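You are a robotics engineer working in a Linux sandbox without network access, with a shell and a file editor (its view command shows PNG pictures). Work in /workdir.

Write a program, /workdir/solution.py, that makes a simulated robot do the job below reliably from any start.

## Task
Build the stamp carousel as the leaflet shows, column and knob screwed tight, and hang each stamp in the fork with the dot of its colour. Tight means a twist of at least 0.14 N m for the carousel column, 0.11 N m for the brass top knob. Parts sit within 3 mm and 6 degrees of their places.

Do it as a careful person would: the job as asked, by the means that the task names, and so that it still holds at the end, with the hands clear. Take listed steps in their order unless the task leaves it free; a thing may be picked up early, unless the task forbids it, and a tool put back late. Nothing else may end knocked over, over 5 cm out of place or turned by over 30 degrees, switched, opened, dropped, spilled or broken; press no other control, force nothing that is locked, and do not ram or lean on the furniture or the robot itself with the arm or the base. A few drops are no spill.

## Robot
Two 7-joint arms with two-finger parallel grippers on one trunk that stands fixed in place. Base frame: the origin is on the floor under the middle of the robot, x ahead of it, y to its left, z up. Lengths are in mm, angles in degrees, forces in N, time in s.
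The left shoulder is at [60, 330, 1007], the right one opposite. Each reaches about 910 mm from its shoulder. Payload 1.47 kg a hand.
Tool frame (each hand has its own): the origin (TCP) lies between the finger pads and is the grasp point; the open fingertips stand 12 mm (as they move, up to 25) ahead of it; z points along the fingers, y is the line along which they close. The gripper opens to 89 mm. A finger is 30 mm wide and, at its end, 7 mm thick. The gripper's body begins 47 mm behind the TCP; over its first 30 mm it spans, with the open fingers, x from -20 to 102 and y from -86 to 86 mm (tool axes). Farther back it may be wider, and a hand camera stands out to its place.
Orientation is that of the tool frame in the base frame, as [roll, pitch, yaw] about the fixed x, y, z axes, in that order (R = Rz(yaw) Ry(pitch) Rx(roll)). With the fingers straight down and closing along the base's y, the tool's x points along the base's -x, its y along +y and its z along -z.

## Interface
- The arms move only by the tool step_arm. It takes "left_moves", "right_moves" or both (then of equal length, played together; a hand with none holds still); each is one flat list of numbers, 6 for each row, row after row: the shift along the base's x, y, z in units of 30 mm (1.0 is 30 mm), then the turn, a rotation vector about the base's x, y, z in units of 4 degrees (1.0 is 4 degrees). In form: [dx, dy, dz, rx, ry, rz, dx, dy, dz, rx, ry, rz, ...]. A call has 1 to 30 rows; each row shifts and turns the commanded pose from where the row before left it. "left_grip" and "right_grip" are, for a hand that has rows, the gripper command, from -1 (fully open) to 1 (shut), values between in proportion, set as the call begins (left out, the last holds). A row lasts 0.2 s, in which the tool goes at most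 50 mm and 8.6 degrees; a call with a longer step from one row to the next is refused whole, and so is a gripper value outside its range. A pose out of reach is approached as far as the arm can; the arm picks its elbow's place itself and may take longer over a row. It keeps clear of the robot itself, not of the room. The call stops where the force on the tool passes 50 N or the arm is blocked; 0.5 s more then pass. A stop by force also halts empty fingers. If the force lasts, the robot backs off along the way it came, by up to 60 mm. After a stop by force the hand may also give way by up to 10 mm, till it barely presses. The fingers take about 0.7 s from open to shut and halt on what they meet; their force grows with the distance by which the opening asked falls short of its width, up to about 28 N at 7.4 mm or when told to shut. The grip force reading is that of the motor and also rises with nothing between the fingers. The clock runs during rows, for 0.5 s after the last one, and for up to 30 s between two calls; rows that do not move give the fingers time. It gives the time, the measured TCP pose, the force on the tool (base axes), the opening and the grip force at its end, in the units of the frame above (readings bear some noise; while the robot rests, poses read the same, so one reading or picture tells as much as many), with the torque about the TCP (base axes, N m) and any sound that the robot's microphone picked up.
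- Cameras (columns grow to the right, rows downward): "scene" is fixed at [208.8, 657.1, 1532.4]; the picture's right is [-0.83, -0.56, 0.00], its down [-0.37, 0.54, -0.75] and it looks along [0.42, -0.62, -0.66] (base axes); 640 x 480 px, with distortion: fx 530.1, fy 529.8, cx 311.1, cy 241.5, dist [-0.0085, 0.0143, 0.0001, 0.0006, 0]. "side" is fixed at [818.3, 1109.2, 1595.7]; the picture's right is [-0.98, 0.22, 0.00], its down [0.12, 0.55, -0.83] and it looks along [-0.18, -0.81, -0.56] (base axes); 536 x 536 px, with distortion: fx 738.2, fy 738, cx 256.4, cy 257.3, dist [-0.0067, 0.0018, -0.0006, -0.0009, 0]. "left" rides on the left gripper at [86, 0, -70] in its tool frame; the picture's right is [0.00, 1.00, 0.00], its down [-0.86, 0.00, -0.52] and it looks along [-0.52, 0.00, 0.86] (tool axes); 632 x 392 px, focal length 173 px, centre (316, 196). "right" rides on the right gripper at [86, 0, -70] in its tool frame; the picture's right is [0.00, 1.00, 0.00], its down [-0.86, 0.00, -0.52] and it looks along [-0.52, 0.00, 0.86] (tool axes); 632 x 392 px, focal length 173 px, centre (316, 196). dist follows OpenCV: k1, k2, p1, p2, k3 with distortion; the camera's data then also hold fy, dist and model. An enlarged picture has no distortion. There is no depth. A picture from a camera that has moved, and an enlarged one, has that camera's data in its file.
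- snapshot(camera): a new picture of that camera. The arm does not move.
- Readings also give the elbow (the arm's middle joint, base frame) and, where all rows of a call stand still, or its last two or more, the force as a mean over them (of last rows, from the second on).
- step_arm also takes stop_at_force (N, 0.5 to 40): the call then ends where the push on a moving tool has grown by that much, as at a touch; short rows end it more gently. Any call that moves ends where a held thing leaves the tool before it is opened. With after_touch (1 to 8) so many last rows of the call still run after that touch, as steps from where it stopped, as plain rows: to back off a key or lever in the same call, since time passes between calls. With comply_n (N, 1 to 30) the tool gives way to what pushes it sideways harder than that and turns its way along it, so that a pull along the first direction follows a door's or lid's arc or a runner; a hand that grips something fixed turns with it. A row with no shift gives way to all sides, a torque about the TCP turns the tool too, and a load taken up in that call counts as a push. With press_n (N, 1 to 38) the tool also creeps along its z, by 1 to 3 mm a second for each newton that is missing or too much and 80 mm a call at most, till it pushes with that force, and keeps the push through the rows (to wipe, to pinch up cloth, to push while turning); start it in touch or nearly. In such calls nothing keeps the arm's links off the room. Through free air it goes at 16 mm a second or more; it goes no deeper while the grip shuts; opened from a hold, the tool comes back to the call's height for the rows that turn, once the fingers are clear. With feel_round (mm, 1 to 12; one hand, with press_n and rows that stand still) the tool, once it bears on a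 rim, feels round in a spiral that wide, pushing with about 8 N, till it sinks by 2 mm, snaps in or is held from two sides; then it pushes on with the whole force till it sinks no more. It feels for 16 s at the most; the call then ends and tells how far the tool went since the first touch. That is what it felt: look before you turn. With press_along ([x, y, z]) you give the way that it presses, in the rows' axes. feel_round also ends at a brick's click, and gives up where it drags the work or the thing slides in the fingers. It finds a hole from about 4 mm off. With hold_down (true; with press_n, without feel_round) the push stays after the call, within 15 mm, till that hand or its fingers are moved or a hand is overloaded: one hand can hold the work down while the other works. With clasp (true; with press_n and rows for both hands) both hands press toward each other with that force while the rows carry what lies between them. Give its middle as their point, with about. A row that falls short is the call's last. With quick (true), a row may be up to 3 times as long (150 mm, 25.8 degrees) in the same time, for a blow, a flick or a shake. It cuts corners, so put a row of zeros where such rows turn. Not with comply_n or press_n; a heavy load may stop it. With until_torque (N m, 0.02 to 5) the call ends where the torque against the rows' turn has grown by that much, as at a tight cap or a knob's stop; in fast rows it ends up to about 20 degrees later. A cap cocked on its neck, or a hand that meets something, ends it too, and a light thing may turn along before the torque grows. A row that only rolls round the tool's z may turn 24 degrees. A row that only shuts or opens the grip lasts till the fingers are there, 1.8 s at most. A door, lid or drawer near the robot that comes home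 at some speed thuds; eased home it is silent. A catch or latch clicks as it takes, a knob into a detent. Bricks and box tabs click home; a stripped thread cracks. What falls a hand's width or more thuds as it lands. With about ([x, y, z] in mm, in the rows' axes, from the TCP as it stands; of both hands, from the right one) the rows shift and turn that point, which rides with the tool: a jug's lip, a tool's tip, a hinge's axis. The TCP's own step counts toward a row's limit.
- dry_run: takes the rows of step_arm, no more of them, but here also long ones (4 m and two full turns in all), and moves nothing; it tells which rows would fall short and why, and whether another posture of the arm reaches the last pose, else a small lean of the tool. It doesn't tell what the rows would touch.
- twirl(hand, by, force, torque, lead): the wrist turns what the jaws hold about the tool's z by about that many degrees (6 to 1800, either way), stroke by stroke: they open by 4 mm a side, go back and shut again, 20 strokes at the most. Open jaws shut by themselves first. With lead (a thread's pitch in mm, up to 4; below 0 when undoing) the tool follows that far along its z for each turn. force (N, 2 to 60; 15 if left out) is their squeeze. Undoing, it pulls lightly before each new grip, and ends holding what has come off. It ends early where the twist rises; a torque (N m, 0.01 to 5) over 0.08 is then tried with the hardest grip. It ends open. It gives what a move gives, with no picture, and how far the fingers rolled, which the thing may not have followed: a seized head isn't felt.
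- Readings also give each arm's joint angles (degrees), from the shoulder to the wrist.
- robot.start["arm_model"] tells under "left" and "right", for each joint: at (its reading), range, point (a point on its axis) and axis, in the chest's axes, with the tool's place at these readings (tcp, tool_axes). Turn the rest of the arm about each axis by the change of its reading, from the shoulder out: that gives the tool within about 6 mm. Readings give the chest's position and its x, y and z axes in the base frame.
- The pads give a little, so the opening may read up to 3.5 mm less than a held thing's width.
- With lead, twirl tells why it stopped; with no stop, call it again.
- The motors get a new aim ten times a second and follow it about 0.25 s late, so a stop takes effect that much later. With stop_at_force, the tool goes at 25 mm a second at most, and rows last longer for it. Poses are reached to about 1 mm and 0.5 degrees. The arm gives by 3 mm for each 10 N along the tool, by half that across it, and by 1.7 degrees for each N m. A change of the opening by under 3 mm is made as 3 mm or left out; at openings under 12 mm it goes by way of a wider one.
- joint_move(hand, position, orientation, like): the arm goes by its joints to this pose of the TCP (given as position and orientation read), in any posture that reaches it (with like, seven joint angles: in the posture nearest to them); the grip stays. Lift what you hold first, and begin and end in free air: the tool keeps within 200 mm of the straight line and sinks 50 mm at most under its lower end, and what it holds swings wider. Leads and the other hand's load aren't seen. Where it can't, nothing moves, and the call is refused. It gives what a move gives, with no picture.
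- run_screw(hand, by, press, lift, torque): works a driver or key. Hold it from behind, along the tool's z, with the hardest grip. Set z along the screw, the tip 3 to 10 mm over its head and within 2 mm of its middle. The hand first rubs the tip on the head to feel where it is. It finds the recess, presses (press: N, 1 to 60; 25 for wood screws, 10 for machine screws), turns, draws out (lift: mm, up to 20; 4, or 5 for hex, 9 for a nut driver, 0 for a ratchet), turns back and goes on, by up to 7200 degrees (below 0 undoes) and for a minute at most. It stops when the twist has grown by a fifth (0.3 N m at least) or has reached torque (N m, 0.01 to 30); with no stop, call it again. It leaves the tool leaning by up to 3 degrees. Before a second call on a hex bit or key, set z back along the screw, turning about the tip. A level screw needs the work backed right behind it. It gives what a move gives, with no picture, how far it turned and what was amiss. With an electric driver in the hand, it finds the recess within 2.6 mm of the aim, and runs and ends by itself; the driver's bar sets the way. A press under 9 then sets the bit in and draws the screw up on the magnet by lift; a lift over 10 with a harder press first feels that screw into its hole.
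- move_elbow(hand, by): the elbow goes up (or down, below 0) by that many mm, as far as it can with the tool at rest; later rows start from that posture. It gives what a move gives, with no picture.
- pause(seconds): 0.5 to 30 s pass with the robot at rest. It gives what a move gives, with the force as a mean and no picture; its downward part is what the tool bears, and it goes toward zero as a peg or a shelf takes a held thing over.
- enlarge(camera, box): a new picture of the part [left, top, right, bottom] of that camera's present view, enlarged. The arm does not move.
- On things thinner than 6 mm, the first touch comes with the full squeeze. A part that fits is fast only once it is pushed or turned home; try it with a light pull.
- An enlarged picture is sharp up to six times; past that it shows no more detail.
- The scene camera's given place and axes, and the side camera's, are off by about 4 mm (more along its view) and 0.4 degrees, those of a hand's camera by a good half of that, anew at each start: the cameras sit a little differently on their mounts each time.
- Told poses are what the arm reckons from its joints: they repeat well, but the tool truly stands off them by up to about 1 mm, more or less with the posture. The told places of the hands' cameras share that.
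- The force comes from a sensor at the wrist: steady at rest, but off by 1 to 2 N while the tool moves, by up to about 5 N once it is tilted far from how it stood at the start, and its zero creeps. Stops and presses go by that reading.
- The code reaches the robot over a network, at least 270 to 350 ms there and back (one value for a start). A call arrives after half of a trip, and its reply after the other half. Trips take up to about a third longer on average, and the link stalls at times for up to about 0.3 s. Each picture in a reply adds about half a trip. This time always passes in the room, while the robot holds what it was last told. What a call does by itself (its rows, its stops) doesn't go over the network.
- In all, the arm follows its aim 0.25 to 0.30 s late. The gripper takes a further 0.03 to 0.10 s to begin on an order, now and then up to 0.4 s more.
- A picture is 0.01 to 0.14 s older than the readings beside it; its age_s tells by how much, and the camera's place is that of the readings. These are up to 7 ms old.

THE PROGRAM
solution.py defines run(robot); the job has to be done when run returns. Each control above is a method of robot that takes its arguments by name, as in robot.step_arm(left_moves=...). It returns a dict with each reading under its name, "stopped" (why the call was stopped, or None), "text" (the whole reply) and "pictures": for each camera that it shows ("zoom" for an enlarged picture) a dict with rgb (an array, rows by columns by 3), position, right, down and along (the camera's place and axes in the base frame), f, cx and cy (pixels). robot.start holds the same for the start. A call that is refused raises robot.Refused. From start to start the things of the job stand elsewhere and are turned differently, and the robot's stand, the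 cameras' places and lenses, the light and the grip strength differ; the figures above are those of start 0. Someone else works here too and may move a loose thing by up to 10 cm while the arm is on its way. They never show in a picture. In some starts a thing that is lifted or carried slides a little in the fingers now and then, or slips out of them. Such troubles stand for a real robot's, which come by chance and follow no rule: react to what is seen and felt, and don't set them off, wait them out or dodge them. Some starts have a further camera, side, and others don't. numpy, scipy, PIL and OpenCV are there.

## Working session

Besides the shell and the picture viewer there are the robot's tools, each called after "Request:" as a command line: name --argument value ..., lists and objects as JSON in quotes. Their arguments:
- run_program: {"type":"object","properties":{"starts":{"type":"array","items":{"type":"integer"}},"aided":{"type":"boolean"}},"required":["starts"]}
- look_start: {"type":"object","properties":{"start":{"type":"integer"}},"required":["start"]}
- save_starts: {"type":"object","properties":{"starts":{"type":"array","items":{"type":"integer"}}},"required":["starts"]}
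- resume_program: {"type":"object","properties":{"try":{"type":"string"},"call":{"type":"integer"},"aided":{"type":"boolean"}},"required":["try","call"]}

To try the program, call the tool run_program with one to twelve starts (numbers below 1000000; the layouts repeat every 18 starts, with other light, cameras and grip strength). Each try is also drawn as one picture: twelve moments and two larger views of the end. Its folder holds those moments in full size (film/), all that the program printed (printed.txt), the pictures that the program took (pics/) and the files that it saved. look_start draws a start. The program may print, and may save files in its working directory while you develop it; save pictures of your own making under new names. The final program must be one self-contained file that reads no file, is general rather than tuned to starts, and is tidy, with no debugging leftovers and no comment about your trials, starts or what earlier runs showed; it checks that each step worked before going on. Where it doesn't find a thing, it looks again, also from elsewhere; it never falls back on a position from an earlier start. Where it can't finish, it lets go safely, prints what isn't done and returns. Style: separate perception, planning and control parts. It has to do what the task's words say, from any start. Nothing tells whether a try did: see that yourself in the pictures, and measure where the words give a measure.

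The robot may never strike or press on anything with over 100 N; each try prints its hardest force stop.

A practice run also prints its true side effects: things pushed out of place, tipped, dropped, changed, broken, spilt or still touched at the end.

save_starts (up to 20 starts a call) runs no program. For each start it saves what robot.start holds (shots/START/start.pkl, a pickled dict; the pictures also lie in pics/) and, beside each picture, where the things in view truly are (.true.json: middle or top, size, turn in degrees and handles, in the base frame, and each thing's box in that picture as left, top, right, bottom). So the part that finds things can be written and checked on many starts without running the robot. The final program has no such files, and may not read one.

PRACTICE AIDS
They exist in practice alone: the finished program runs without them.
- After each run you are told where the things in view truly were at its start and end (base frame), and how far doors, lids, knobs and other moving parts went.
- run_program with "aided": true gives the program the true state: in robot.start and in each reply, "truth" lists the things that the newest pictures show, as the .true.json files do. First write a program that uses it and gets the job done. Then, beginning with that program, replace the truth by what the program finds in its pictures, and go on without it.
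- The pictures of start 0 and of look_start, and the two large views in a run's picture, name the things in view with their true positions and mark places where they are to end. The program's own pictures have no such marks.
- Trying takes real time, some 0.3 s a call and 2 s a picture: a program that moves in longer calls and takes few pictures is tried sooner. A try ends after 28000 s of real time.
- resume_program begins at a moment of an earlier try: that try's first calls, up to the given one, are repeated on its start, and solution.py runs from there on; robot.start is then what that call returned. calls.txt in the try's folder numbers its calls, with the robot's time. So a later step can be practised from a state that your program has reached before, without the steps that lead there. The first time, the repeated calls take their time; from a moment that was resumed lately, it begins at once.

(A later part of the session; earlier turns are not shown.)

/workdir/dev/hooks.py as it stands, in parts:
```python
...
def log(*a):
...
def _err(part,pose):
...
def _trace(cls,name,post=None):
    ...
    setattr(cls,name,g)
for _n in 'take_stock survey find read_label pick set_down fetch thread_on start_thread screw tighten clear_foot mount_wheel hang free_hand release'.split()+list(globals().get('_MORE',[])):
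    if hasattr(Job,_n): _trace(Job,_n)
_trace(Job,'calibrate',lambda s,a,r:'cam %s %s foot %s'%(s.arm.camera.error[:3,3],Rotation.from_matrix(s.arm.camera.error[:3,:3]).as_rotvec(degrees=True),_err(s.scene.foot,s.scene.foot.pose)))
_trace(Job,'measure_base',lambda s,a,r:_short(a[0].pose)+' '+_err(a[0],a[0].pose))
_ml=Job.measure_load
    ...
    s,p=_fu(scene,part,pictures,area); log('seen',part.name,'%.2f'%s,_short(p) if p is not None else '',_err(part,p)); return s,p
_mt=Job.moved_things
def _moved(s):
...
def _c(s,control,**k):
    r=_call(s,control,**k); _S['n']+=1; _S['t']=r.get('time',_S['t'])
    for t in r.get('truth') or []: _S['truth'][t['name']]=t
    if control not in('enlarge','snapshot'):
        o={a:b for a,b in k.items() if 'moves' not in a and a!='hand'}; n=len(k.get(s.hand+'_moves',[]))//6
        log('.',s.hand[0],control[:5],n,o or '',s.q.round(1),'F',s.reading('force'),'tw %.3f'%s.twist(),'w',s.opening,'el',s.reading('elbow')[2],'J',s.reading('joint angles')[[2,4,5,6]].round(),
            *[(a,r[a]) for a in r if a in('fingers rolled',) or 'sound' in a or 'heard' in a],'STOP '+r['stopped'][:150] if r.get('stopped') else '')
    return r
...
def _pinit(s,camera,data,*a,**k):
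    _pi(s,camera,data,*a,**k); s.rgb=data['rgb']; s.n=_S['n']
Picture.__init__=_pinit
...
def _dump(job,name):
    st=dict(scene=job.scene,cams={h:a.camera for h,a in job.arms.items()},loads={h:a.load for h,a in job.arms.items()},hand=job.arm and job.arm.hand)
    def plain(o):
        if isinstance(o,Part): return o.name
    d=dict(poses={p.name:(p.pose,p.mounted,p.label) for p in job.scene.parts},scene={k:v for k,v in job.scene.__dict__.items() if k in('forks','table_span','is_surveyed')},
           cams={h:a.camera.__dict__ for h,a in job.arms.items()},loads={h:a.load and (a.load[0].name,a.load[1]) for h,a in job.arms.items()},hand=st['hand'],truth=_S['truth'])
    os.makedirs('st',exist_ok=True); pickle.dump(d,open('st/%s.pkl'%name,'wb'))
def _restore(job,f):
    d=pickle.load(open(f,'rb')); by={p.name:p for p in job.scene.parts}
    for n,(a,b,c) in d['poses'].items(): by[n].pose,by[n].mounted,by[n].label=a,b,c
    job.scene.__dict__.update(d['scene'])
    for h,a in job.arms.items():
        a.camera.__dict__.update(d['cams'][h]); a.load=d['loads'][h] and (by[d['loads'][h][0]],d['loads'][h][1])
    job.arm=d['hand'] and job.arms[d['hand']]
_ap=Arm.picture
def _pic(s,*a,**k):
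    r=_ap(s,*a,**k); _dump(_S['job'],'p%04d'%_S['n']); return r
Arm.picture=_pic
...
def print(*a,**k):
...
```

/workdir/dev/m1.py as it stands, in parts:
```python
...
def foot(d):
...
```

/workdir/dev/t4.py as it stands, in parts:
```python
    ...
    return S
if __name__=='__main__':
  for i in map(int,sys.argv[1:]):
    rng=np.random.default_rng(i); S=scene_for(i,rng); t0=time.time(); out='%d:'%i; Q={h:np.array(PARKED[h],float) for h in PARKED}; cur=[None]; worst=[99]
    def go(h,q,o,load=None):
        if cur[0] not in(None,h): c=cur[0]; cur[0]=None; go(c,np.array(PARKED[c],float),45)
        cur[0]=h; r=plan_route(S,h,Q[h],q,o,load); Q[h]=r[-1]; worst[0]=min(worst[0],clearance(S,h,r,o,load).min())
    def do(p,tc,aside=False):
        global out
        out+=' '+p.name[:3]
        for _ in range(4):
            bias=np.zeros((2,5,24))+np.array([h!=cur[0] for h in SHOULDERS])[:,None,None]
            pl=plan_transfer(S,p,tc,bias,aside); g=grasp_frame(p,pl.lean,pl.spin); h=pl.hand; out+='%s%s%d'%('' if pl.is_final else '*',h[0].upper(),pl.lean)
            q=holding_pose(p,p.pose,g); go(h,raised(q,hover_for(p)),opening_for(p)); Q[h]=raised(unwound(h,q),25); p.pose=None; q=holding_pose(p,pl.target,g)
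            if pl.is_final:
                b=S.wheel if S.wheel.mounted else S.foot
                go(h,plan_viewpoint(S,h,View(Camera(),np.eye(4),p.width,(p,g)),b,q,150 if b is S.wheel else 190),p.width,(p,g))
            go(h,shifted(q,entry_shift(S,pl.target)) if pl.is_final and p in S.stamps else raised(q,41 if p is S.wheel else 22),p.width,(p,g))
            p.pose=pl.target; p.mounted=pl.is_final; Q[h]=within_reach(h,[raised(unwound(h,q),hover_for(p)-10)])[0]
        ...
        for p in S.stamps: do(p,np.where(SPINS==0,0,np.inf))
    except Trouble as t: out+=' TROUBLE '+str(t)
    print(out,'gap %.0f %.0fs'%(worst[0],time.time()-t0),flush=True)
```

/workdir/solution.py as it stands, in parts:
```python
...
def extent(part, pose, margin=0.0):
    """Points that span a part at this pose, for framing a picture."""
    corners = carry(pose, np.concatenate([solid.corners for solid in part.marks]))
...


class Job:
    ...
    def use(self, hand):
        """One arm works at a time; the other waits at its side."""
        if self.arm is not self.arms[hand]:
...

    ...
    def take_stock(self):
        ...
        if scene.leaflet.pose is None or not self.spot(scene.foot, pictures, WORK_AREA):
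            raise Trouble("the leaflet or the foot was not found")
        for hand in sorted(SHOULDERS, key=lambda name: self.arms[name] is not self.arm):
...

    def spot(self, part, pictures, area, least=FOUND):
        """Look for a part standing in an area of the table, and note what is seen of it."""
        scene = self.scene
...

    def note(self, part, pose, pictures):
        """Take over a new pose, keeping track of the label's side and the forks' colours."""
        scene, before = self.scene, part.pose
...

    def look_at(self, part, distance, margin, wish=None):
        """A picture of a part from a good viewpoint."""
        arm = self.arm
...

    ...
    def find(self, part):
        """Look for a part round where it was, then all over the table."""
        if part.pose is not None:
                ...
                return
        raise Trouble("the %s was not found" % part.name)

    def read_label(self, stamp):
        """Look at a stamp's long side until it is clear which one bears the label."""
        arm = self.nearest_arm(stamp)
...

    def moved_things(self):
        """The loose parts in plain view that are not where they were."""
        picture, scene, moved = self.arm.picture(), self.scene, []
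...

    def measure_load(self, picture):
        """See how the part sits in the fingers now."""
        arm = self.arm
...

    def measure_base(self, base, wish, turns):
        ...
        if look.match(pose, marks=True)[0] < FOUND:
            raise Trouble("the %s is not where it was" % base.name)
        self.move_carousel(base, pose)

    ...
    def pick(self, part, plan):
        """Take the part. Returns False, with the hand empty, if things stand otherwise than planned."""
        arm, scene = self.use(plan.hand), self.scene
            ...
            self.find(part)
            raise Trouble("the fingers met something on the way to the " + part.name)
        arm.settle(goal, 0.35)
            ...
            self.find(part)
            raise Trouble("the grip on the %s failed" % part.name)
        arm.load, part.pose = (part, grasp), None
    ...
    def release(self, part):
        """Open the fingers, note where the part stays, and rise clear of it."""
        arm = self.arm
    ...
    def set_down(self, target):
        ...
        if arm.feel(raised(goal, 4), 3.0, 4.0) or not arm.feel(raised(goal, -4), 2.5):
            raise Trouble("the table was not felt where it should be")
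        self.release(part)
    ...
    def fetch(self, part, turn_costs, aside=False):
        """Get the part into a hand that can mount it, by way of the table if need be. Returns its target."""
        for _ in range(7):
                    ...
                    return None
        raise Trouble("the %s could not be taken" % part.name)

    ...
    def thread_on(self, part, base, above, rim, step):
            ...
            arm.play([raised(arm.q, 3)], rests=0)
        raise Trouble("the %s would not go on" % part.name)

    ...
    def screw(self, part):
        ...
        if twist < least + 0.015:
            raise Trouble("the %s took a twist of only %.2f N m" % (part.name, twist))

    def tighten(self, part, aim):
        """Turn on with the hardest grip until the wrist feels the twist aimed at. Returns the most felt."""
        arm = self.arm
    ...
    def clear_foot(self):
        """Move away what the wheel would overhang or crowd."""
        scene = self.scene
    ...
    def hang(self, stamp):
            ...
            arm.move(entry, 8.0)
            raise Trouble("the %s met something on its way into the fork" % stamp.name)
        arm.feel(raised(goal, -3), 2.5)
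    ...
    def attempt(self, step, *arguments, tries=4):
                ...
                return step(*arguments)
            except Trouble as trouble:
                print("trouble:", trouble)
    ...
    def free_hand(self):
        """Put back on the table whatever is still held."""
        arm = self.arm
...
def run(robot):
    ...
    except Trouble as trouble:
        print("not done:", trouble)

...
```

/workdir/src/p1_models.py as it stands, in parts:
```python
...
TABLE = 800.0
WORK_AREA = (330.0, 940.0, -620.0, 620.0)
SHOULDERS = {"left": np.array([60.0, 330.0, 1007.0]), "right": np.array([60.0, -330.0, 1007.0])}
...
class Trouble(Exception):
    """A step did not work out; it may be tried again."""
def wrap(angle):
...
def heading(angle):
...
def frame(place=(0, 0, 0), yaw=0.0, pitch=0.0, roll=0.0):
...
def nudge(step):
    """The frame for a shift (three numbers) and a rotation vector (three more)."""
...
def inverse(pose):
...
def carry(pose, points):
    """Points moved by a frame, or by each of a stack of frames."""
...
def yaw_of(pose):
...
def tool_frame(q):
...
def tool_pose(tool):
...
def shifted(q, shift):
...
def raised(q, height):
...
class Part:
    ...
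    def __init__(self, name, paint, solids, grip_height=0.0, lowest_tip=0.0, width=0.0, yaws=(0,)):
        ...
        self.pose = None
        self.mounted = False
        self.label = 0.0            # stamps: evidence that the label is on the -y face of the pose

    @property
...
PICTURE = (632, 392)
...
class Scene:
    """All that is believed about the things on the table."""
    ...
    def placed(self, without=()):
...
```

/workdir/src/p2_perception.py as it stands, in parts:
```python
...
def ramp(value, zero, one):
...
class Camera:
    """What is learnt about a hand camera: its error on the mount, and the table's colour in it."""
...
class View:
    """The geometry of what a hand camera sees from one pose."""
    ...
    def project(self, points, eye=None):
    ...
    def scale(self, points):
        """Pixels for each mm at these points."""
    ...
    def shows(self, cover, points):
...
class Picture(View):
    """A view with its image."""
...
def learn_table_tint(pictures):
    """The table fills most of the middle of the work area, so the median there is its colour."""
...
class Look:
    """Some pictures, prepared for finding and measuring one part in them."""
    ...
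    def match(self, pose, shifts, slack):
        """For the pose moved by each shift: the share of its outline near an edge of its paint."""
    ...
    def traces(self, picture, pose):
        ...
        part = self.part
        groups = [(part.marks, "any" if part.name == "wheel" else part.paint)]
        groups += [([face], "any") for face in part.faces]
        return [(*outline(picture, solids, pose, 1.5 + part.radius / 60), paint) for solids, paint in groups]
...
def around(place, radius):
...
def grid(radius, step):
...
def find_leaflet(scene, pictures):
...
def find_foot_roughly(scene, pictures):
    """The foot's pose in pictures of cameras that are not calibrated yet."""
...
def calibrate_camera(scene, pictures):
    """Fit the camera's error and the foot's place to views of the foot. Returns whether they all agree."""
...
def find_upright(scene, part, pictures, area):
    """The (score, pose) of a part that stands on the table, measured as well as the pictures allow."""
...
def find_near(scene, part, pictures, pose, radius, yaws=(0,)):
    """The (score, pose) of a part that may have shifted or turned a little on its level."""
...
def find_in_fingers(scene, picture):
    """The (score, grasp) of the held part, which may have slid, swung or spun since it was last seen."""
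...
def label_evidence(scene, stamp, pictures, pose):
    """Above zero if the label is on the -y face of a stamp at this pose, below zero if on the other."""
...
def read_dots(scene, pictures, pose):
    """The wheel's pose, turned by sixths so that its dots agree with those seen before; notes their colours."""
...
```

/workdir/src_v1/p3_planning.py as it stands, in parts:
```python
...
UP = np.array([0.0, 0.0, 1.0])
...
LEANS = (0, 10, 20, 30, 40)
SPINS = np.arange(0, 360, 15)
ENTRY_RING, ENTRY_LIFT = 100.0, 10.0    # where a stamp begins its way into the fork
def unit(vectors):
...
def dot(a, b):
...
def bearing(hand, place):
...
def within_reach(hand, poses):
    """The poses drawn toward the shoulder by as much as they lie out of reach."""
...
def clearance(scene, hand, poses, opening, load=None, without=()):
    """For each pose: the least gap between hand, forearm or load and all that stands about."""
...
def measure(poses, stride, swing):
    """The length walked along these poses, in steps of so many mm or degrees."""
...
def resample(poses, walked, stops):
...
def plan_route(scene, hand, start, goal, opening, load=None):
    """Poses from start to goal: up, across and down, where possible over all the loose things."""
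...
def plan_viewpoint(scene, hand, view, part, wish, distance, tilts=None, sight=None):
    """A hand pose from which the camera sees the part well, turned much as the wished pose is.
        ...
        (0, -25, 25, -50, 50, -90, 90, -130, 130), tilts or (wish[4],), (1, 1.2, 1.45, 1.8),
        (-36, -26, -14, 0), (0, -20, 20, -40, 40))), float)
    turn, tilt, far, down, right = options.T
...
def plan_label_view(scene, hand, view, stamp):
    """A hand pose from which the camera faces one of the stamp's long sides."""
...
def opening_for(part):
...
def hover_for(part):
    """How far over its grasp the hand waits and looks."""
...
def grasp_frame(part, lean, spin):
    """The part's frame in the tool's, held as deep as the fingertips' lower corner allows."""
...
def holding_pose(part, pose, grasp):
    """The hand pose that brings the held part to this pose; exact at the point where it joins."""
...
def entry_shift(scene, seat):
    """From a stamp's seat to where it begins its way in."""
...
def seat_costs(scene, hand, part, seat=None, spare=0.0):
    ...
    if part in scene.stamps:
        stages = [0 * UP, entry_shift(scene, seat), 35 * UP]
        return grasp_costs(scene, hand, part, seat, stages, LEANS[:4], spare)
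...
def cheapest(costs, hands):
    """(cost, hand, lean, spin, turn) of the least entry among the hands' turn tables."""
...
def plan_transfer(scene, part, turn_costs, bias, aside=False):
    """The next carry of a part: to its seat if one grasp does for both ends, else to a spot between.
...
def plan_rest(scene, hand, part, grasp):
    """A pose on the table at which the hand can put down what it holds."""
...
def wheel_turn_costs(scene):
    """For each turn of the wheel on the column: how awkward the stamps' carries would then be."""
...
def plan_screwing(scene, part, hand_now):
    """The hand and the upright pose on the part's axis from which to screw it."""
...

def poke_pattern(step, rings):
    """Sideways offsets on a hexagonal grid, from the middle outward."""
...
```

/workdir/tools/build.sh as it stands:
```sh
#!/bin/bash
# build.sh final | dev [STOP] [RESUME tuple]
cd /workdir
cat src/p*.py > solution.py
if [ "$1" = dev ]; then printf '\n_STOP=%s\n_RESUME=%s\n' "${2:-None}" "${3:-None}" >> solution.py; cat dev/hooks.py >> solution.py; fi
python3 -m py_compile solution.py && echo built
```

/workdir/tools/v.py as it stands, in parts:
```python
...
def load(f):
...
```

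```bash
cd /workdir && cat > src/p4_control.py <<'E'

# ======================================================================================
# Control: one arm's moves, grips and pictures
# ======================================================================================

STILL = [0.0] * 6
SIDE_STIFFNESS = 6.7            # N for each mm that the arm gives across the tool


class Dropped(Trouble):
    """The held part has left the fingers."""


class Arm:
    def __init__(self, robot, hand, readings):
        self.robot, self.hand, self.readings = robot, hand, readings
        self.camera = Camera()
        self.load = None        # (part, its frame in the tool's) while something is held
        self.aim = self.tool    # the commanded pose, from which the rows count
        self.easy_joints = [*self.reading("joint angles")[:6], 0.0]
        model = robot.start["arm_model"][hand]
        self.roll_sense = np.sign(np.dot(model["axis"][6], model["tool_axes"][2]))

    def call(self, control, **arguments):
        try:
            reply = getattr(self.robot, control)(**arguments)
        except self.robot.Refused as refusal:
            raise Trouble("%s was refused: %s" % (control, refusal))
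        self.readings.update(reply)
        return reply

    def reading(self, name):
        return np.array(self.readings[self.hand + "_" + name], float)

    @property
    def opening(self):
        return float(self.reading("width"))

    @property
    def tool(self):
        roll, pitch, yaw = self.reading("orientation")
        return frame(self.reading("position"), yaw, pitch, roll)

    @property
    def q(self):
        """The hand's commanded pose, with the azimuth on the turn that the wrist's last joint is on."""
        q = tool_pose(self.aim)
        guess = bearing(self.hand, q) - self.roll_sense * self.reading("joint angles")[6]
        q[3] = guess + wrap(q[3] - guess)
        return q

    @property
    def view(self):
        return View(self.camera, self.tool, self.opening, self.load)

    def twist(self):
        """The torque on the tool about its own z."""
        return float(self.reading("wrist_torque") @ self.tool[:3, 2])

    def play(self, poses, rests=2, **options):
        """Go through the poses, one a row. Returns why the move was stopped, or None."""
        tools = np.concatenate([self.aim[None], tool_frame(poses)])
        turns = Rotation.from_matrix(tools[1:, :3, :3] @ tools[:-1, :3, :3].transpose(0, 2, 1))
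        rows = np.c_[np.diff(tools[:, :3, 3], axis=0) / 30, turns.as_rotvec(degrees=True) / 4].tolist()
        rows += [STILL] * rests
        for first in range(0, len(rows), 30):
            moves = {self.hand + "_moves": [value for row in rows[first:first + 30] for value in row]}
            stopped = self.call("step_arm", **moves, **options)["stopped"]
            if stopped:
                break
        # Single readings scatter more than the arm strays, so they correct the aim only in part.
        error = inverse(tools[-1]) @ self.tool
        error = np.r_[error[:3, 3], Rotation.from_matrix(error[:3, :3]).as_rotvec(degrees=True)]
        is_astray = stopped or np.linalg.norm(error[:3]) > 3 or np.linalg.norm(error[3:]) > 2
        self.aim = self.tool if is_astray else tools[-1] @ nudge(error * (0.3 if rests == 2 else 0))
        self.check_load()
        return stopped

    def check_load(self):
        if self.load and self.opening < self.load[0].width - 5:
            part, self.load = self.load[0], None
            part.pose, part.is_lost = frame(self.reading("position") * (1, 1, 0) + TABLE * UP), True
            raise Dropped("the %s slipped out of the fingers" % part.name)

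    def follow(self, route, stride=36.0):
        """Go along a route in free air, starting and ending softly."""
        walked = measure(route, stride, 7.0)
        count = int(np.ceil(walked[-1] + 1.5))
        pace = np.minimum(np.minimum(np.arange(1, count + 1), np.arange(count, 0, -1)) / 2.3, 1)
        stopped = self.play(resample(route, walked, walked[-1] * np.cumsum(pace) / pace.sum()))
        if stopped or np.linalg.norm(self.q[:3] - route[-1][:3]) > 6 or abs(wrap(self.q[3] - route[-1][3])) > 4:
            raise Trouble("the %s hand did not get there (%s)" % (self.hand, stopped))

    def line(self, goal, stride):
        start = self.q
        goal = np.r_[goal[:3], start[3] + wrap(goal[3] - start[3]), goal[4]]
        return np.linspace(start, goal, int(measure(np.array([start, goal]), stride, 5.0)[-1]) + 2)

    def move(self, goal, stride=20.0):
        self.follow(self.line(goal, stride), stride)

    def rise(self, height, stride=20.0):
        self.move(within_reach(self.hand, [raised(self.q, height)])[0], stride)

    def feel(self, goal, force=3.0, stride=1.0):
        """Move in a straight line until something is touched. Returns whether it was."""
        line = self.line(goal, stride)
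        if not self.play(line[1:], rests=1, stop_at_force=force):
            return False
        way = unit(line[-1, :3] - line[0, :3])
        self.aim = tool_frame(shifted(np.r_[line[0, :3], line[-1, 3:]], way * (way @ (self.q[:3] - line[0, :3]))))
        return True

    def sink(self, height, free_force):
        """Lower the hand to this height, or as far as it goes, giving way to what pushes it sideways."""
        for _ in range(5):
            if not self.feel(np.r_[self.q[:2], height - 2.5, self.q[3:]], 3.0, 1.2) or self.q[2] < height + 1.5:
                return
            push = (self.reading("force") - free_force) * (1, 1, 0)
            self.play([shifted(self.q, push / SIDE_STIFFNESS)])

    def set_fingers(self, opening):
        command = float(np.clip(1 - 2 * opening / 89, -1, 1))
        self.call("step_arm", **{self.hand + "_moves": STILL, self.hand + "_grip": command})

    def open(self, opening):
        self.load = None
        if abs(self.opening - opening) > 3:
            self.set_fingers(opening)

    def twirl(self, **arguments):
        reply = self.call("twirl", hand=self.hand, **arguments)
        self.aim = self.tool
        return reply

    def untangle(self):
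        """Bring the arm's joints back toward the middle of their ranges; the hand must be in free air."""
        if np.abs(self.reading("joint angles")[[0, 2, 4]]).max() > 100:
            self.call("joint_move", hand=self.hand, position=self.reading("position").tolist(),
                      orientation=self.reading("orientation").tolist(), like=self.easy_joints)
            self.aim = self.tool

    def picture(self, points=None, box=None):
        """A picture enlarged on these points or on a box of the camera's view, else the whole view."""
        if points is not None:
            pixels = self.view.project(points)
            low, high = np.clip(pixels.min(0) - 6, 0, PICTURE), np.clip(pixels.max(0) + 6, 0, PICTURE)
            half = np.array(PICTURE) / 2 * max(((high - low) / PICTURE).max(), 1 / 6)
            middle = np.clip((low + high) / 2, half, PICTURE - half)
            box = np.r_[middle - half, middle + half].round()
        if box is None:
            data = self.call("snapshot", camera=self.hand)["pictures"][self.hand]
        else:
            data = self.call("enlarge", camera=self.hand, box=[int(edge) for edge in box])["pictures"]["zoom"]
        self.check_load()
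        return Picture(self.camera, data, self.opening, self.load)
E
cat > src/p5_job.py <<'E'


# ======================================================================================
# The job
# ======================================================================================

SURVEY = {"right": [(470, -60, 1120, 0, 35), (450, -330, 1120, 0, 35)],
          "left": [(450, 330, 1120, 0, 35), (470, 60, 1120, 0, 35)]}
SECOND_SURVEY = {"right": [(560, -230, 1120, 0, 35), (370, -130, 1120, 0, 35), (400, -470, 1120, 0, 35)],
                 "left": [(400, 470, 1120, 0, 35), (370, 130, 1120, 0, 35), (560, 230, 1120, 0, 35)]}
SURVEY_BOX = (96, 0, 536, 273)
PARKED = {"left": (400, 500, 1130, 25, 0), "right": (400, -500, 1130, -25, 0)}
# For calibrating: the hand's turn and tilt, the distance, and where in the picture the foot shall lie.
FOOT_VIEWS = ((0, 30, 270, (-14, 20)), (0, 30, 370, (-26, -20)), (-110, 0, 270, None), (-60, 0, 235, None),
              (0, 0, 270, (0, 0)), (60, 0, 235, (0, 0)), (110, 0, 270, None))
# What a part can catch on, from the top down: the height over its seat, and how near it must be to pass.
RIMS = {"column": ((14.0, 0.6),), "wheel": ((33.0, 2.3), (22.0, 0.4)), "knob": ((11.0, 0.6),)}
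# The thread's lead, how high over its seat the part stands when put on, and the twist that counts as tight.
THREADS = {"column": (1.25, 5.5, 0.14), "knob": (1.0, 6.0, 0.11)}


def extent(part, pose, margin=0.0):
    """Points that span a part at this pose, for framing a picture."""
    corners = carry(pose, np.concatenate([solid.corners for solid in part.marks]))
    return np.concatenate([corners + margin * heading(angle) for angle in (0, 90, 180, 270)])


class Job:
    def __init__(self, robot):
        readings = dict(robot.start)
        self.arms = {hand: Arm(robot, hand, readings) for hand in SHOULDERS}
        self.arm = None
        self.scene = Scene()
        self.uncalibrated = list(SHOULDERS)
        self.chance = np.random.default_rng(0)
        self.failures = 0       # in the step at hand; plans are varied the more, the more there were

    # ---- getting about ----

    def travel(self, goal):
        arm = self.arm
        route = plan_route(self.scene, arm.hand, arm.q, np.asarray(goal, float), arm.opening, arm.load)
        arm.follow(route, 28.0 if arm.load else 36.0)

    def park(self):
        if self.arm:
            self.travel(PARKED[self.arm.hand])
            self.arm.untangle()
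            self.arm = None

    def use(self, hand):
        """One arm works at a time; the other waits at its side."""
        if self.arm is not self.arms[hand]:
            self.park()
            self.arm = self.arms[hand]
        return self.arm

    def nearest_arm(self, part):
        spans = {hand: np.linalg.norm(part.place - SHOULDERS[hand]) - 80 * (self.arms[hand] is self.arm)
                 for hand in SHOULDERS}
        return self.use(min(spans, key=spans.get))

    def this_arm_first(self, hands):
        return sorted(hands, key=lambda hand: self.arms[hand] is not self.arm)

    # ---- finding and measuring ----

    def survey(self, poses):
        pictures = []
        for hand in self.this_arm_first(poses):
            arm = self.use(hand)
            for q in poses[hand]:
                self.travel(q)
                pictures.append(arm.picture(box=SURVEY_BOX))
            if hand in self.uncalibrated:
                learn_table_tint(pictures[-len(poses[hand]):])
        return pictures

    def get_ready(self):
        """Find the leaflet and the foot, and on the foot how each hand's camera sits on its mount."""
        scene = self.scene
        for hand in self.this_arm_first(SHOULDERS):
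            self.use(hand).rise(1130 - self.arm.q[2])
        pictures = self.survey(SECOND_SURVEY if self.failures % 2 else SURVEY)
        scene.leaflet.pose = scene.foot.pose = None
        scene.leaflet.pose = find_leaflet(scene, pictures)
        scene.foot.pose = find_foot_roughly(scene, pictures)
        if scene.leaflet.pose is None or scene.foot.pose is None:
            raise Trouble("the leaflet or the foot was not found")
        for hand in self.this_arm_first(self.uncalibrated):
            self.calibrate(hand)

    def calibrate(self, hand):
        arm, scene, pictures = self.use(hand), self.scene, []
        for turn, tilt, distance, sight in FOOT_VIEWS:
            wish = (0, 0, 0, bearing(hand, scene.foot.place) + turn, tilt)
            self.travel(plan_viewpoint(scene, hand, arm.view, scene.foot, wish, distance, sight=sight))
            pictures.append(arm.picture(extent(scene.foot, scene.foot.pose, 14)))
        if not calibrate_camera(scene, pictures):
            raise Trouble("the %s camera's views of the foot don't agree" % hand)
        self.uncalibrated.remove(hand)

    def take_stock(self):
        """Find all the parts, before any hand goes low."""
        scene, pictures = self.scene, []
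        for poses in (SURVEY, SECOND_SURVEY):
            missing = [part for part in scene.parts if part.pose is None]
            pictures += self.survey(poses) if missing else []
            for part in missing:
                self.spot(part, pictures, WORK_AREA)
        if scene.column.pose is None:
            self.find(scene.column)
        places = [part.place for part in scene.placed(without=[scene.leaflet])]
        scene.table_span, scene.is_surveyed = (np.min(places, 0), np.max(places, 0)), True

    def spot(self, part, pictures, area, least=None):
        """Look for a part standing in an area of the table, and note what is seen of it."""
        score, pose = find_upright(self.scene, part, pictures, area)
        if score < (least or part.least_clarity):
            return False
        self.note(part, pose, pictures)
        return True

    def note(self, part, pose, pictures):
        """Take over a new pose, keeping track of the label's side and the forks' colours."""
        scene, before = self.scene, part.pose
        if part in scene.stamps:
            if before is not None and abs(wrap(yaw_of(pose) - yaw_of(before))) > 90:
                pose = pose @ frame(yaw=180)
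            if (before is None or part.is_lost or abs(wrap(yaw_of(pose) - yaw_of(before))) > 20
                    or np.linalg.norm(pose[:3, 3] - part.place) > 12):
                part.label = 0.0
            part.label += label_evidence(scene, part, pictures, pose)
            if part.label < 0:
                pose, part.label = pose @ frame(yaw=180), -part.label
        if part is scene.wheel:
            pose = read_dots(scene, pictures, pose)
        if before is not None and (part.mounted or part is scene.foot):
            for other in scene.placed():
                if other in scene.stamps and other.mounted:
                    other.pose = pose @ inverse(before) @ other.pose
                elif other is not part and (other.mounted or other is scene.foot):
                    other.pose = frame(pose[:3, 3] - before[:3, 3]) @ other.pose
        part.pose, part.is_lost = pose, False

    def look_at(self, part, distance, margin, wish=None):
        """A picture of a part from a good viewpoint."""
        arm = self.arm
        tilts = None if arm.load else (0, 15, 30)
        wish = arm.q if wish is None else wish
        self.travel(plan_viewpoint(self.scene, arm.hand, arm.view, part, wish, distance, tilts))
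        return arm.picture(extent(part, part.pose, margin))

    def look_round(self, part, radius):
        """Look for a part from two sides, within a radius of where it is believed to be."""
        arm = self.nearest_arm(part)
        arm.open(89)
        toward = bearing(arm.hand, part.place)
        pictures = [self.look_at(part, 200 + radius, radius, (0, 0, 0, toward + turn, 15)) for turn in (-40, 40)]
        return self.spot(part, pictures, around(part.place, radius))

    def find(self, part):
        """Look for a part round where it was, then all over the table."""
        part.is_lost, pictures = True, []
        if part.pose is not None and self.look_round(part, 130):
            return
        for poses in (SURVEY, SECOND_SURVEY):
            pictures += self.survey(poses)
            if self.spot(part, pictures, WORK_AREA, 0.35) and self.look_round(part, 30):
                return
            part.is_lost = True
        raise Trouble("the %s was not found" % part.name)

    def read_label(self, stamp):
        """Look at a stamp's long side until it is clear which one bears the label."""
        for _ in range(2):
            if stamp.label <= 0.5:
                arm = self.nearest_arm(stamp)
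                self.travel(plan_label_view(self.scene, arm.hand, arm.view, stamp))
                if not self.spot(stamp, [arm.picture(extent(stamp, stamp.pose, 25))], around(stamp.place, 15)):
                    self.find(stamp)

    def moved_things(self):
        """The loose parts in plain view that are not where they were."""
        picture, scene, moved = self.arm.picture(), self.scene, []
        for part in scene.placed(without=[scene.leaflet]):
            if not part.mounted and not part.is_lost:
                look = Look(scene, part, [picture])
                points = carry(part.pose, part.skin)
                in_view = picture.shows(look.covers[0], points).mean() > 0.8 and picture.scale(part.place) > 0.6
                if in_view and look.match(part.pose, grid(4.5, 1.5), 2.0).max() < 0.2:
                    moved.append(part)
        return moved

    def measure_load(self):
        """See how the part sits in the fingers now."""
        arm = self.arm
        part, grasp = arm.load
        score, grasp = find_in_fingers(self.scene, arm.picture(extent(part, arm.tool @ grasp, 12)))
        if score < 0.3:
            raise Trouble("the %s is not seen to sit in the fingers as it should" % part.name)
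        arm.load = (part, grasp)

    def measure_carousel(self, base, wish, turns):
        """Measure the topmost piece of the carousel from close by; the rest goes along with it."""
        scene = self.scene
        distance = {scene.foot: 190, scene.column: 210, scene.wheel: 150}[base]
        pictures = [self.look_at(base, distance, 12, wish + (0, 0, 0, turn, 0)) for turn in turns]
        yaws = range(-28, 29, 4) if base is scene.wheel else (0,)
        score, pose = find_near(scene, base, pictures, base.pose, 7, yaws)
        if score < base.least_clarity:
            scene.foot.is_lost = True
            raise Trouble("the %s is not where it was" % base.name)
        self.note(base, pose, pictures)

    # ---- taking and putting ----

    def grip(self, part, grasp):
        """From over the part, go down and shut the fingers on it."""
        arm = self.arm
        goal = holding_pose(part, part.pose, grasp)
        arm.move(raised(goal, hover_for(part) - 20))
        if arm.feel(goal, 4.0, 4.0):
            mishap = "the fingers met something on the way to the " + part.name
        else:
            arm.play([goal])
            grasp = inverse(arm.tool) @ part.pose
            arm.set_fingers(0)
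            mishap = abs(arm.opening - part.width) > 3.5 and "the grip on the %s failed" % part.name
        if mishap:
            arm.open(opening_for(part))
            arm.move(raised(goal, hover_for(part)))
            part.is_lost = not part.mounted
            raise Trouble(mishap)
        arm.load = (part, frame((0, -carry(grasp, (0, 0, part.grip_height))[1], 0)) @ grasp)
        part.pose, part.mounted = None, False

    def pick(self, part, plan):
        """Take the part. Returns False, with the hand empty, if things stand otherwise than planned."""
        arm = self.use(plan.hand)
        grasp, planned = grasp_frame(part, plan.lean, plan.spin), part.pose
        arm.open(opening_for(part))
        self.travel(raised(holding_pose(part, planned, grasp), hover_for(part)))
        moved = [other for other in self.moved_things() if other is not part]
        if not self.spot(part, [arm.picture(extent(part, planned, 14))], around(part.place, 12)):
            moved.append(part)
        for other in moved:
            self.find(other)
        if moved or np.linalg.norm(part.place - planned[:3, 3]) > 6 or abs(wrap(yaw_of(part.pose) - yaw_of(planned))) > 9:
            return False
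        self.grip(part, grasp)
        arm.rise(25, 12.0)
        return True

    def release(self, part):
        """Open the fingers, note where the part stays, and rise clear of it."""
        arm = self.arm
        part.pose = arm.tool @ arm.load[1]
        arm.open(opening_for(part))
        arm.rise(hover_for(part) - 10)

    def set_down(self, target):
        arm = self.arm
        part = arm.load[0]
        self.travel(raised(holding_pose(part, target, arm.load[1]), 25))
        self.measure_load()
        goal = holding_pose(part, target, arm.load[1])
        arm.move(raised(goal, 15))
        if arm.feel(raised(goal, 4), 3.0, 3.0) or not arm.feel(raised(goal, -5), 2.5):
            raise Trouble("the table was not felt where it should be")
        self.release(part)
        part.pose = frame(part.place * (1, 1, 0) + TABLE * UP, yaw_of(part.pose))

    def fetch(self, part, turn_costs, aside=False):
        """Get the part into a hand that can mount it, by way of the table if need be. Returns its target."""
        for _ in range(7):
            for lost in (self.scene.foot, part):
                if lost.pose is None or lost.is_lost:
                    self.find(lost)
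            if part in self.scene.stamps:
                self.read_label(part)
            bias = self.chance.uniform(0, 3 * self.failures, (2, len(LEANS), len(SPINS)))
            bias += np.array([self.arms[hand] is not self.arm for hand in SHOULDERS])[:, None, None]
            plan = plan_transfer(self.scene, part, turn_costs, bias, aside)
            if self.pick(part, plan):
                if plan.is_final:
                    return plan.target
                self.set_down(plan.target)
                if aside:
                    return None
        raise Trouble("the %s could not be taken" % part.name)

    # ---- the leaflet's steps ----

    def poke(self, aim, start, depth):
        """From a height over the aim, lower the held part to a lesser one. Returns where the hand got."""
        arm = self.arm
        above = np.r_[arm.q[:2], aim[2] + start, arm.q[3:]]
        arm.play(np.concatenate([arm.line(above, 4.0)[1:], [raised(aim, start)]]))
        arm.feel(raised(aim, depth), 3.0, 1.0 if start - depth < 10 else 1.4)
        return arm.tool[:3, 3]

    def thread_on(self, part, base, rest):
        """Put the part on its peg, where it comes to rest so high over its seat. Where it catches on a
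        rim, it is lifted and tried at the likeliest other spot."""
        scene, rims = self.scene, RIMS[part.name]
        yaw = yaw_of(self.fetch(part, wheel_turn_costs(scene) if part is scene.wheel else np.zeros(len(SPINS))))
        arm, top, last = self.arm, rims[0][0], rims[-1][0]
        self.measure_carousel(base, holding_pose(part, scene.seat(part) @ frame(yaw=yaw), arm.load[1]), (60, -30))
        seat = scene.seat(part) @ frame(yaw=yaw)
        self.travel(raised(holding_pose(part, seat, arm.load[1]), top + 16))
        self.measure_load()
        goal, free_force = holding_pose(part, seat, arm.load[1]), arm.reading("force")
        arm.move(raised(goal, top + 6))
        # A touch well off the middle tells how high the peg's top really is.
        goal[2] = self.poke(shifted(goal, (rims[0][1] + 2.5) * heading(goal[3] + 90)), top + 6, top - 5)[2] - top
        if abs(goal[2] - holding_pose(part, seat, arm.load[1])[2]) > 3.5:
            raise Trouble("the %s's peg was not felt where it should be" % part.name)
        search = PegSearch([gap for _, gap in rims])
        for _ in range(30):
            offset = self.poke(shifted(goal, search.best_offset()), top + 2, last - 3.5) - goal[:3]
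            if offset[2] < last - 1.5:
                arm.sink(goal[2] + rest, free_force)
                if arm.q[2] - goal[2] < rest + 2:
                    return
            search.note_catch(offset, int(np.argmin([abs(offset[2] - height) for height, _ in rims])))
        raise Trouble("the %s would not go on" % part.name)

    def mount(self, part, base, rest):
        """Put a part on the carousel and let go; the peg's place as it was felt is taken over."""
        scene = self.scene
        self.thread_on(part, base, rest)
        held = self.arm.tool @ self.arm.load[1]
        self.note(scene.foot, frame(held[:3, 3] * (1, 1, 0) + TABLE * UP), [])
        part.pose, part.mounted = scene.seat(part) @ frame(rest * UP, yaw_of(held)), True
        self.arm.open(opening_for(part))

    def fasten(self, part, base):
        """Put on the column or the knob, and screw it tight."""
        scene = self.scene
        lead, rest, tight = THREADS[part.name]
        if not part.mounted:
            self.mount(part, base, rest)
        hand, q = plan_screwing(scene, part, self.arm and self.arm.hand)
        arm = self.use(hand)
        arm.open(opening_for(part))
        if np.linalg.norm(arm.q[:3] - q[:3]) > 12:
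            self.travel(raised(q, hover_for(part)))
        arm.move(np.r_[q[:3], arm.q[3], 0])
        for _ in range(int(rest / lead / 2) + 3):
            reply = arm.twirl(by=720, force=25, torque=tight + 0.06, lead=lead)
            if reply["stopped"]:
                break
        part.pose = scene.seat(part)
        twist = self.tighten(part, tight + 0.06)
        arm.open(opening_for(part))
        arm.rise(hover_for(part) - 10)
        if twist < tight + 0.015:
            raise Trouble("the %s took a twist of only %.2f N m" % (part.name, twist))

    def tighten(self, part, aim):
        """Turn on with the hardest grip until the wrist feels the twist aimed at. Returns the most felt."""
        arm = self.arm
        arm.open(part.width + 10)
        q = plan_screwing(self.scene, part, arm.hand)[1] + (0, 0, 0, 20, 0)
        arm.follow(np.array([arm.q, q]))
        slack, most = arm.twist(), 0.0
        arm.set_fingers(0)
        if abs(arm.opening - part.width) > 3.5:
            part.mounted, part.is_lost = False, True
            return 0.0
        for _ in range(16):
            arm.play([arm.q - (0, 0, 0, 2.5, 0)])
            most = max(most, abs(arm.twist() - slack))
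            if most >= aim:
                break
        return most

    def clear_foot(self):
        """Move away what the wheel would overhang or crowd."""
        scene = self.scene
        for part in [scene.knob, *scene.stamps]:
            if part.pose is not None and np.linalg.norm(part.place - scene.foot.place) < 132:
                self.fetch(part, None, aside=True)

    def put_wheel(self):
        self.clear_foot()
        self.mount(self.scene.wheel, self.scene.column, 0.0)
        self.arm.rise(hover_for(self.scene.wheel) - 10)

    def slide_in(self, stamp):
        """Carry the stamp to the mouth of its fork, and along the fork to its end."""
        scene = self.scene
        self.fetch(stamp, np.where(SPINS == 0, 0, np.inf))
        arm = self.arm
        self.measure_carousel(scene.wheel, holding_pose(stamp, scene.seat(stamp), arm.load[1]), (0,))
        seat = scene.seat(stamp)
        self.travel(shifted(holding_pose(stamp, seat, arm.load[1]), entry_shift(scene, seat)))
        self.measure_load()
        goal = holding_pose(stamp, seat, arm.load[1])
        entry = shifted(goal, entry_shift(scene, seat))
        arm.move(entry)
        if arm.feel(raised(goal, ENTRY_LIFT), 2.5, 2.5):
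            arm.move(entry, 8.0)
            raise Trouble("the %s met something on its way into the fork" % stamp.name)

    def lift_off(self, stamp):
        """Take a stamp that hangs askew, and bring it over the end of its fork again."""
        scene, hands = self.scene, list(SHOULDERS)
        costs = np.array([seat_costs(scene, hand, stamp) for hand in hands])[..., None]
        _, hand, lean, spin, _ = cheapest(costs + self.chance.uniform(0, 1, costs.shape), hands)
        arm, grasp = self.use(hand), grasp_frame(stamp, lean, spin)
        arm.open(opening_for(stamp))
        self.travel(raised(holding_pose(stamp, stamp.pose, grasp), hover_for(stamp)))
        self.grip(stamp, grasp)
        arm.rise(ENTRY_LIFT / 2, 5.0)
        self.measure_load()
        arm.feel(raised(holding_pose(stamp, scene.seat(stamp), arm.load[1]), ENTRY_LIFT / 2), 2.5)

    def hang(self, stamp):
        """Hang a stamp in its fork, or put it right there."""
        self.lift_off(stamp) if stamp.mounted else self.slide_in(stamp)
        self.arm.feel(np.r_[self.arm.q[:2], holding_pose(stamp, self.scene.seat(stamp), self.arm.load[1])[2] - 3,
                            self.arm.q[3:]], 2.0)
        self.release(stamp)
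        stamp.mounted = True
        if stamp in self.review():
            raise Trouble("the %s does not hang right" % stamp.name)

    def review(self):
        """Look at the carousel from above. Returns the stamps that don't hang where they belong."""
        scene = self.scene
        arm = self.nearest_arm(scene.wheel)
        pictures = [self.look_at(scene.wheel, 190, 45, arm.q + (0, 0, 0, turn, 0)) for turn in (0, 50)]
        score, pose = find_near(scene, scene.wheel, pictures, scene.wheel.pose, 7, range(-28, 29, 4))
        if score < scene.wheel.least_clarity:
            raise Trouble("the wheel is not seen where it should be")
        self.note(scene.wheel, pose, pictures)
        wrong = []
        for stamp in scene.stamps:
            if stamp.mounted:
                seat = scene.seat(stamp)
                score, stamp.pose = find_near(scene, stamp, pictures, seat, 14)
                if score < 0.3:
                    stamp.pose, stamp.mounted, stamp.is_lost = frame(seat[:3, 3] * (1, 1, 0) + TABLE * UP), False, True
            if not stamp.mounted or np.linalg.norm(stamp.place - seat[:3, 3]) > 2.2:
                wrong.append(stamp)
        return wrong

    # ---- the whole ----

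    def attempt(self, step, *arguments, tries=5):
        for self.failures in range(tries):
            try:
                self.free_hand()
                return step(*arguments)
            except Trouble as trouble:
                print("trouble:", trouble)
        raise Trouble("%s failed %d times" % (step.__name__.replace("_", " "), tries))

    def free_hand(self):
        """Put back on the table whatever is still held."""
        arm = self.arm
        if arm and arm.load:
            arm.rise(20, 10.0)
            self.set_down(plan_rest(self.scene, arm.hand, *arm.load))

    def build(self):
        scene = self.scene
        self.attempt(self.get_ready)
        self.attempt(self.take_stock)
        self.attempt(self.fasten, scene.column, scene.foot)
        self.attempt(self.put_wheel)
        self.attempt(self.fasten, scene.knob, scene.wheel)
        for stamp in scene.stamps:
            self.attempt(self.hang, stamp)
        self.attempt(self.park)


def run(robot):
    job = Job(robot)
    try:
        job.build()
    except Trouble as trouble:
        print("not done:", trouble)
E
python3 - <<'E'
p='/workdir/src/p3_planning.py'; s=open(p).read()
i=s.index("def poke_pattern")
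s=s[:i]+'''class PegSearch:
    """Where a peg may stand from its measured place, given the spots at which the part has caught.

    The gaps tell for each rim, from the top down, how near the part must be to pass it."""

    def __init__(self, gaps):
        self.gaps, self.spots = gaps, grid(3.5, 0.125)
        distance = np.linalg.norm(self.spots, axis=1)
        self.belief = np.exp(-(distance / 0.6) ** 2 / 2) + 0.06 * np.exp(-(distance / 1.4) ** 2 / 2)

    def best_offset(self):
        side = int(np.sqrt(len(self.spots)))
        chance = cv2.GaussianBlur(self.belief.reshape(side, side), (0, 0), 0.7 * self.gaps[-1] / 0.125)
        return self.spots[chance.argmax()]

    def note_catch(self, offset, rim):
        distance = np.linalg.norm((self.spots - offset)[:, :2], axis=1)
        passes = [0.02 + 0.93 * ramp(distance, 1.25 * gap + 0.1, 0.75 * gap - 0.1) for gap in self.gaps]
        self.belief *= np.prod(passes[:rim] + [1 - passes[rim]], 0)
        self.belief /= self.belief.max()
'''
s=s.replace("(-36, -26, -14, 0), (0, -20, 20, -40, 40)","(-42, -34, -26, -14, 0), (0, -20, 20, -40, 40)")
open(p,'w').write(s)
p='/workdir/src/p1_models.py'; s=open(p).read()
s=s.replace("""        self.mounted = False
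""","""        self.mounted = False
        self.is_lost = False        # the pose is only where to look first
""")
open(p,'w').write(s)
E
```

```text
(no output)
```

```bash
cd /workdir && python3 - <<'E'
p='src/p2_perception.py'; s=open(p).read()
s=s.replace('''        groups = [(part.marks, "any" if part.name == "wheel" else part.paint)]
''','''        is_hung = part.mounted and part in self.scene.stamps
        groups = [(part.solids[-1:] if is_hung else part.marks, "any" if part is self.scene.wheel else part.paint)]
''')
open(p,'w').write(s)
p='src/p5_job.py'; s=open(p).read()
s=s.replace('''        arm.rise(ENTRY_LIFT / 2, 5.0)
        self.measure_load()
''','''        arm.rise(ENTRY_LIFT / 2, 5.0)
''')
s=s.replace('''        self.lift_off(stamp) if stamp.mounted else self.slide_in(stamp)
        self.arm.feel(np.r_[self.arm.q[:2], holding_pose(stamp, self.scene.seat(stamp), self.arm.load[1])[2] - 3,
                            self.arm.q[3:]], 2.0)
        self.release(stamp)
''','''        if (stamp.mounted or stamp.is_lost) and stamp not in self.review():
            return
        if stamp.mounted:
            self.lift_off(stamp)
        else:
            self.slide_in(stamp)
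        self.arm.feel(raised(holding_pose(stamp, self.scene.seat(stamp), self.arm.load[1]), -2.5), 2.0)
        self.release(stamp)
''')
s=s.replace('''            if stamp.mounted:
                seat = scene.seat(stamp)
                score, stamp.pose = find_near(scene, stamp, pictures, seat, 14)
                if score < 0.3:
                    stamp.pose, stamp.mounted, stamp.is_lost = frame(seat[:3, 3] * (1, 1, 0) + TABLE * UP), False, True
            if not stamp.mounted or np.linalg.norm(stamp.place - seat[:3, 3]) > 2.2:
                wrong.append(stamp)
''','''            seat = scene.seat(stamp)
            if stamp.mounted or stamp.is_lost:
                below = stamp.pose if stamp.is_lost else frame(seat[:3, 3] * (1, 1, 0) + TABLE * UP)
                stamp.mounted = True
                score, pose = find_near(scene, stamp, pictures, seat, 16)
                stamp.mounted, stamp.is_lost = score > 0.4, score <= 0.4
                stamp.pose = pose if stamp.mounted else below
            if not stamp.mounted or np.linalg.norm(stamp.place - seat[:3, 3]) > 2.2:
                wrong.append(stamp)
''')
open(p,'w').write(s)
p='dev/hooks.py'; s=open(p).read()
s=s.replace("'take_stock survey find read_label pick set_down fetch thread_on start_thread screw tighten clear_foot mount_wheel hang free_hand release'","'get_ready take_stock survey find look_round read_label pick grip set_down fetch thread_on mount fasten tighten put_wheel hang slide_in lift_off release'")
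s=s.replace("_trace(Job,'measure_base',","_trace(Job,'review',lambda s,a,r:str([p.name[:3] for p in r if p.mounted])+' '+_err(s.scene.wheel,s.scene.wheel.pose))\n_trace(Job,'poke',lambda s,a,r:'')\n_trace(Job,'measure_carousel',")
s=s.replace("_mt=Job.moved_things","""_fn=find_near
def find_near(scene,part,pictures,pose,*a):
    s,p=_fn(scene,part,pictures,pose,*a); log('near',part.name,'%.2f'%s,'d',p[:3,3]-pose[:3,3],_err(part,p)); return s,p
_ff=find_in_fingers
def find_in_fingers(scene,picture):
    s,g=_ff(scene,picture); log('infingers %.2f'%s,'before',_err(picture.load[0],picture.tool@picture.load[1])); return s,g
_mt=Job.moved_things""")
s=s.replace("(p.pose,p.mounted,p.label)","(p.pose,p.mounted,p.label,p.is_lost)").replace("('forks','table_span','is_surveyed')","('forks','table_span','is_surveyed','dot_misfits')")
s=s.replace("for n,(a,b,c) in d['poses'].items(): by[n].pose,by[n].mounted,by[n].label=a,b,c","for n,(a,b,c,e) in d['poses'].items(): by[n].pose,by[n].mounted,by[n].label,by[n].is_lost=a,b,c,e\n    job.uncalibrated=[]")
s=s.replace("s.q.round(1),'F'","np.r_[s.tool[:3,3],wrap(tool_pose(s.tool)[3:])].round(1),'F'").replace("r['stopped'][:150]","r['stopped'].replace('the force on the tool changed by as much as was asked','touch')[:110].split('; the commanded')[0]")
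s=s.replace("'J',s.reading('joint angles')[[2,4,5,6]].round()","'J',s.reading('joint angles')[[0,2,4,5,6]].round()")
# raw picture store
s=s.replace("    r=_ap(s,*a,**k); _dump(_S['job'],'p%04d'%_S['n']); return r","    r=_ap(s,*a,**k); _dump(_S['job'],'p%04d'%_S['n']); pickle.dump(dict(data=dict(r.raw,rgb=cv2.imencode('.png',r.rgb)[1]),opening=r.opening,hand=s.hand),open('st/i%04d.pkl'%_S['n'],'wb')); return r")
s=s.replace("s.rgb=data['rgb']; s.n=_S['n']","s.rgb=data['rgb']; s.n=_S['n']; s.raw=data")
open(p,'w').write(s)
E
grep -n "def _err" -A6 dev/hooks.py; tools/build.sh dev; du -sh runs; df -h /workdir | tail -1
```

```text
10:def _err(part,pose):
11-    t=_S['truth'].get(_TN.get(part.name,part.name.replace('stamp','office stamp')))
12-    if not t or pose is None: return ''
13-    c=carry(pose,(0,0,part.height/2)); m=60 if part.name=='wheel' else 360
14-    y=((yaw_of(pose)-t['yaw']-(30 if m==60 else 0)+m/2)%m-m/2) if len(part.yaws)>1 else 0
15-    return 'ERR %s yaw %.1f tilt %s'%(c-t['centre'],y,t['tilt'])
16-def _short(a):
built
763M	runs
/dev/vda        252G  2.2G   79G   3% /
```

```bash
cd /workdir && sed -i 's/bias=np.zeros((2,5,24))/bias=np.zeros((2,5,24))/' dev/t4.py && python3 - <<'E'
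s=open('/workdir/dev/t4.py').read()
s=s.replace("b=S.wheel if S.wheel.mounted else S.foot","b=S.wheel if S.wheel.mounted else S.column if S.column.mounted else S.foot").replace("150 if b is S.wheel else 190","150 if b is S.wheel else 210 if b is S.column else 190")
s=s.replace("except Trouble as t: out+=' TROUBLE '+str(t)","except Trouble as t:\n        import traceback; out+=' TROUBLE '+str(t)+str([f.lineno for f in traceback.extract_tb(t.__traceback__)])+str(Q)+str(LAST)")
s=s.replace("cur[0]=h; r=plan_route","cur[0]=h; LAST[:]=[q,o,load and load[0].name,clearance(S,h,np.array([Q[h],q]),o,load)]; r=plan_route").replace("if __name__","LAST=[]\nif __name__")
open('/workdir/dev/t4.py','w').write(s)
E
python3 dev/t4.py 14 17
```

```text
14: col*L10L0 wheL10 kno*L20R0 redR0 yelR0 greR0 bluR10 TROUBLE there is no free way for the right hand[42, 34, 23, 851]{'left': array([ 400.,  500., 1130.,   25.,    0.]), 'right': array([ 559.05, -101.18, 1065.86,   45.  ,   10.  ])}[array([721.67, -38.33, 972.7 ,  45.  ,  10.  ]), 24.0, 'blue stamp', array([30.  , 12.83])] gap 8 5s
17: col*L10L0 wheL0 kno*L10L0 redL10 TROUBLE there is no free way for the left hand[42, 34, 23, 851]{'left': array([ 568.87,  102.54, 1065.86,   -0.  ,   10.  ]), 'right': array([ 400., -500., 1130.,  -25.,    0.])}[array([754.71, 127.88, 972.7 ,  -0.  ,  10.  ]), 24.0, 'red stamp', array([30.  , 10.94])] gap 8 2s
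```

```bash
cd /workdir && python3 - <<'E'
p='src/p3_planning.py'; s=open(p).read()
s=s.replace("stages = [0 * UP, entry_shift(scene, seat), 35 * UP]","stages = [0 * UP, entry_shift(scene, seat), entry_shift(scene, seat) + 55 * UP, 35 * UP]")
open(p,'w').write(s)
E
(python3 dev/t4.py 0 1 2 3 4 5 6 7 8 | cut -c1-330 > /tmp/a &  python3 dev/t4.py 9 10 11 12 13 14 15 16 17 | cut -c1-330 > /tmp/b; wait); cat /tmp/a /tmp/b; tools/build.sh dev
```

```text
0: colL0 wheL0 knoL0 redL10 yelL0 greR10 bluR10 pur*R0L20 bla*R20L20 gap 8 6s
1: colL0 kno*L0 wheL0 knoL0 redR10 yelL0 greR0 bluR10 purL0 blaL0 gap 8 3s
2: col*L20R0 wheR0 kno*L0R0 redR10 yelR0 greR20 bluR0 purR0 blaR10 gap 8 3s
3: colL0 bla*R0 wheL0 knoL0 redL20 yelR0 greR0 bluR10 purL0 blaR0 gap 8 3s
4: colL0 wheL0 knoL0 redL0 yelL0 greL0 bluR0 purR0 blaL0 gap 8 2s
5: colL0 wheL0 kno*L10L0 redR10 yelR0 greR20 bluL0 purR0 blaR0 gap 6 3s
6: col*L10L0 kno*R0 wheL0 knoL0 redR30 yelL10 greR0 bluR0 purR10 blaR0 gap 8 4s
7: colL0 wheL0 knoL0 redR0 yelL0 greL0 bluL0 purL0 blaR0 gap 8 3s
8: colL0 blu*L0 wheL0 kno*L20L0 redL0 yelR0 greR0 bluL0 purR0 blaR0 gap 8 4s
9: colL0 blu*R0 wheR0 knoL0 redR0 yelR0 greR0 bluR0 purR0 blaR0 gap 8 3s
10: colL0 wheL0 knoL0 redR0 yelR0 greR0 bluR0 purR0 blaR0 gap 8 3s
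11: col*L20L0 pur*R0 wheL0 knoL0 redR0 yelR0 greL10 bluL0 purR0 blaR0 gap 8 4s
12: colL0 blu*L10 wheL0 knoL0 redR0 yelL0 greR0 bluL0 purR0 blaR0 gap 8 3s
13: colL0 wheL0 knoL0 redR10 yelL10 greR10 bluL0 purL0 bla*R30L0 gap 8 5s
14: col*L10L0 wheL10 kno*L20R0 redR0 yelR0 greR10 bluR10 purR20 blaR0 gap 8 6s
15: col*L10L0 wheL0 knoL0 redR10 yelL10 greR10 bluR10 purR0 blaL20 gap 8 3s
16: col*L10R0 yel*L0 gre*L0 wheR10 knoR0 redR20 yelL0 greR10 bluR0 purR0 blaR0 gap 8 3s
17: col*L10L0 wheL0 kno*L10L0 redL10 yelL10 greL20 bluL20 purR10 blaL10 gap 8 3s
built
```

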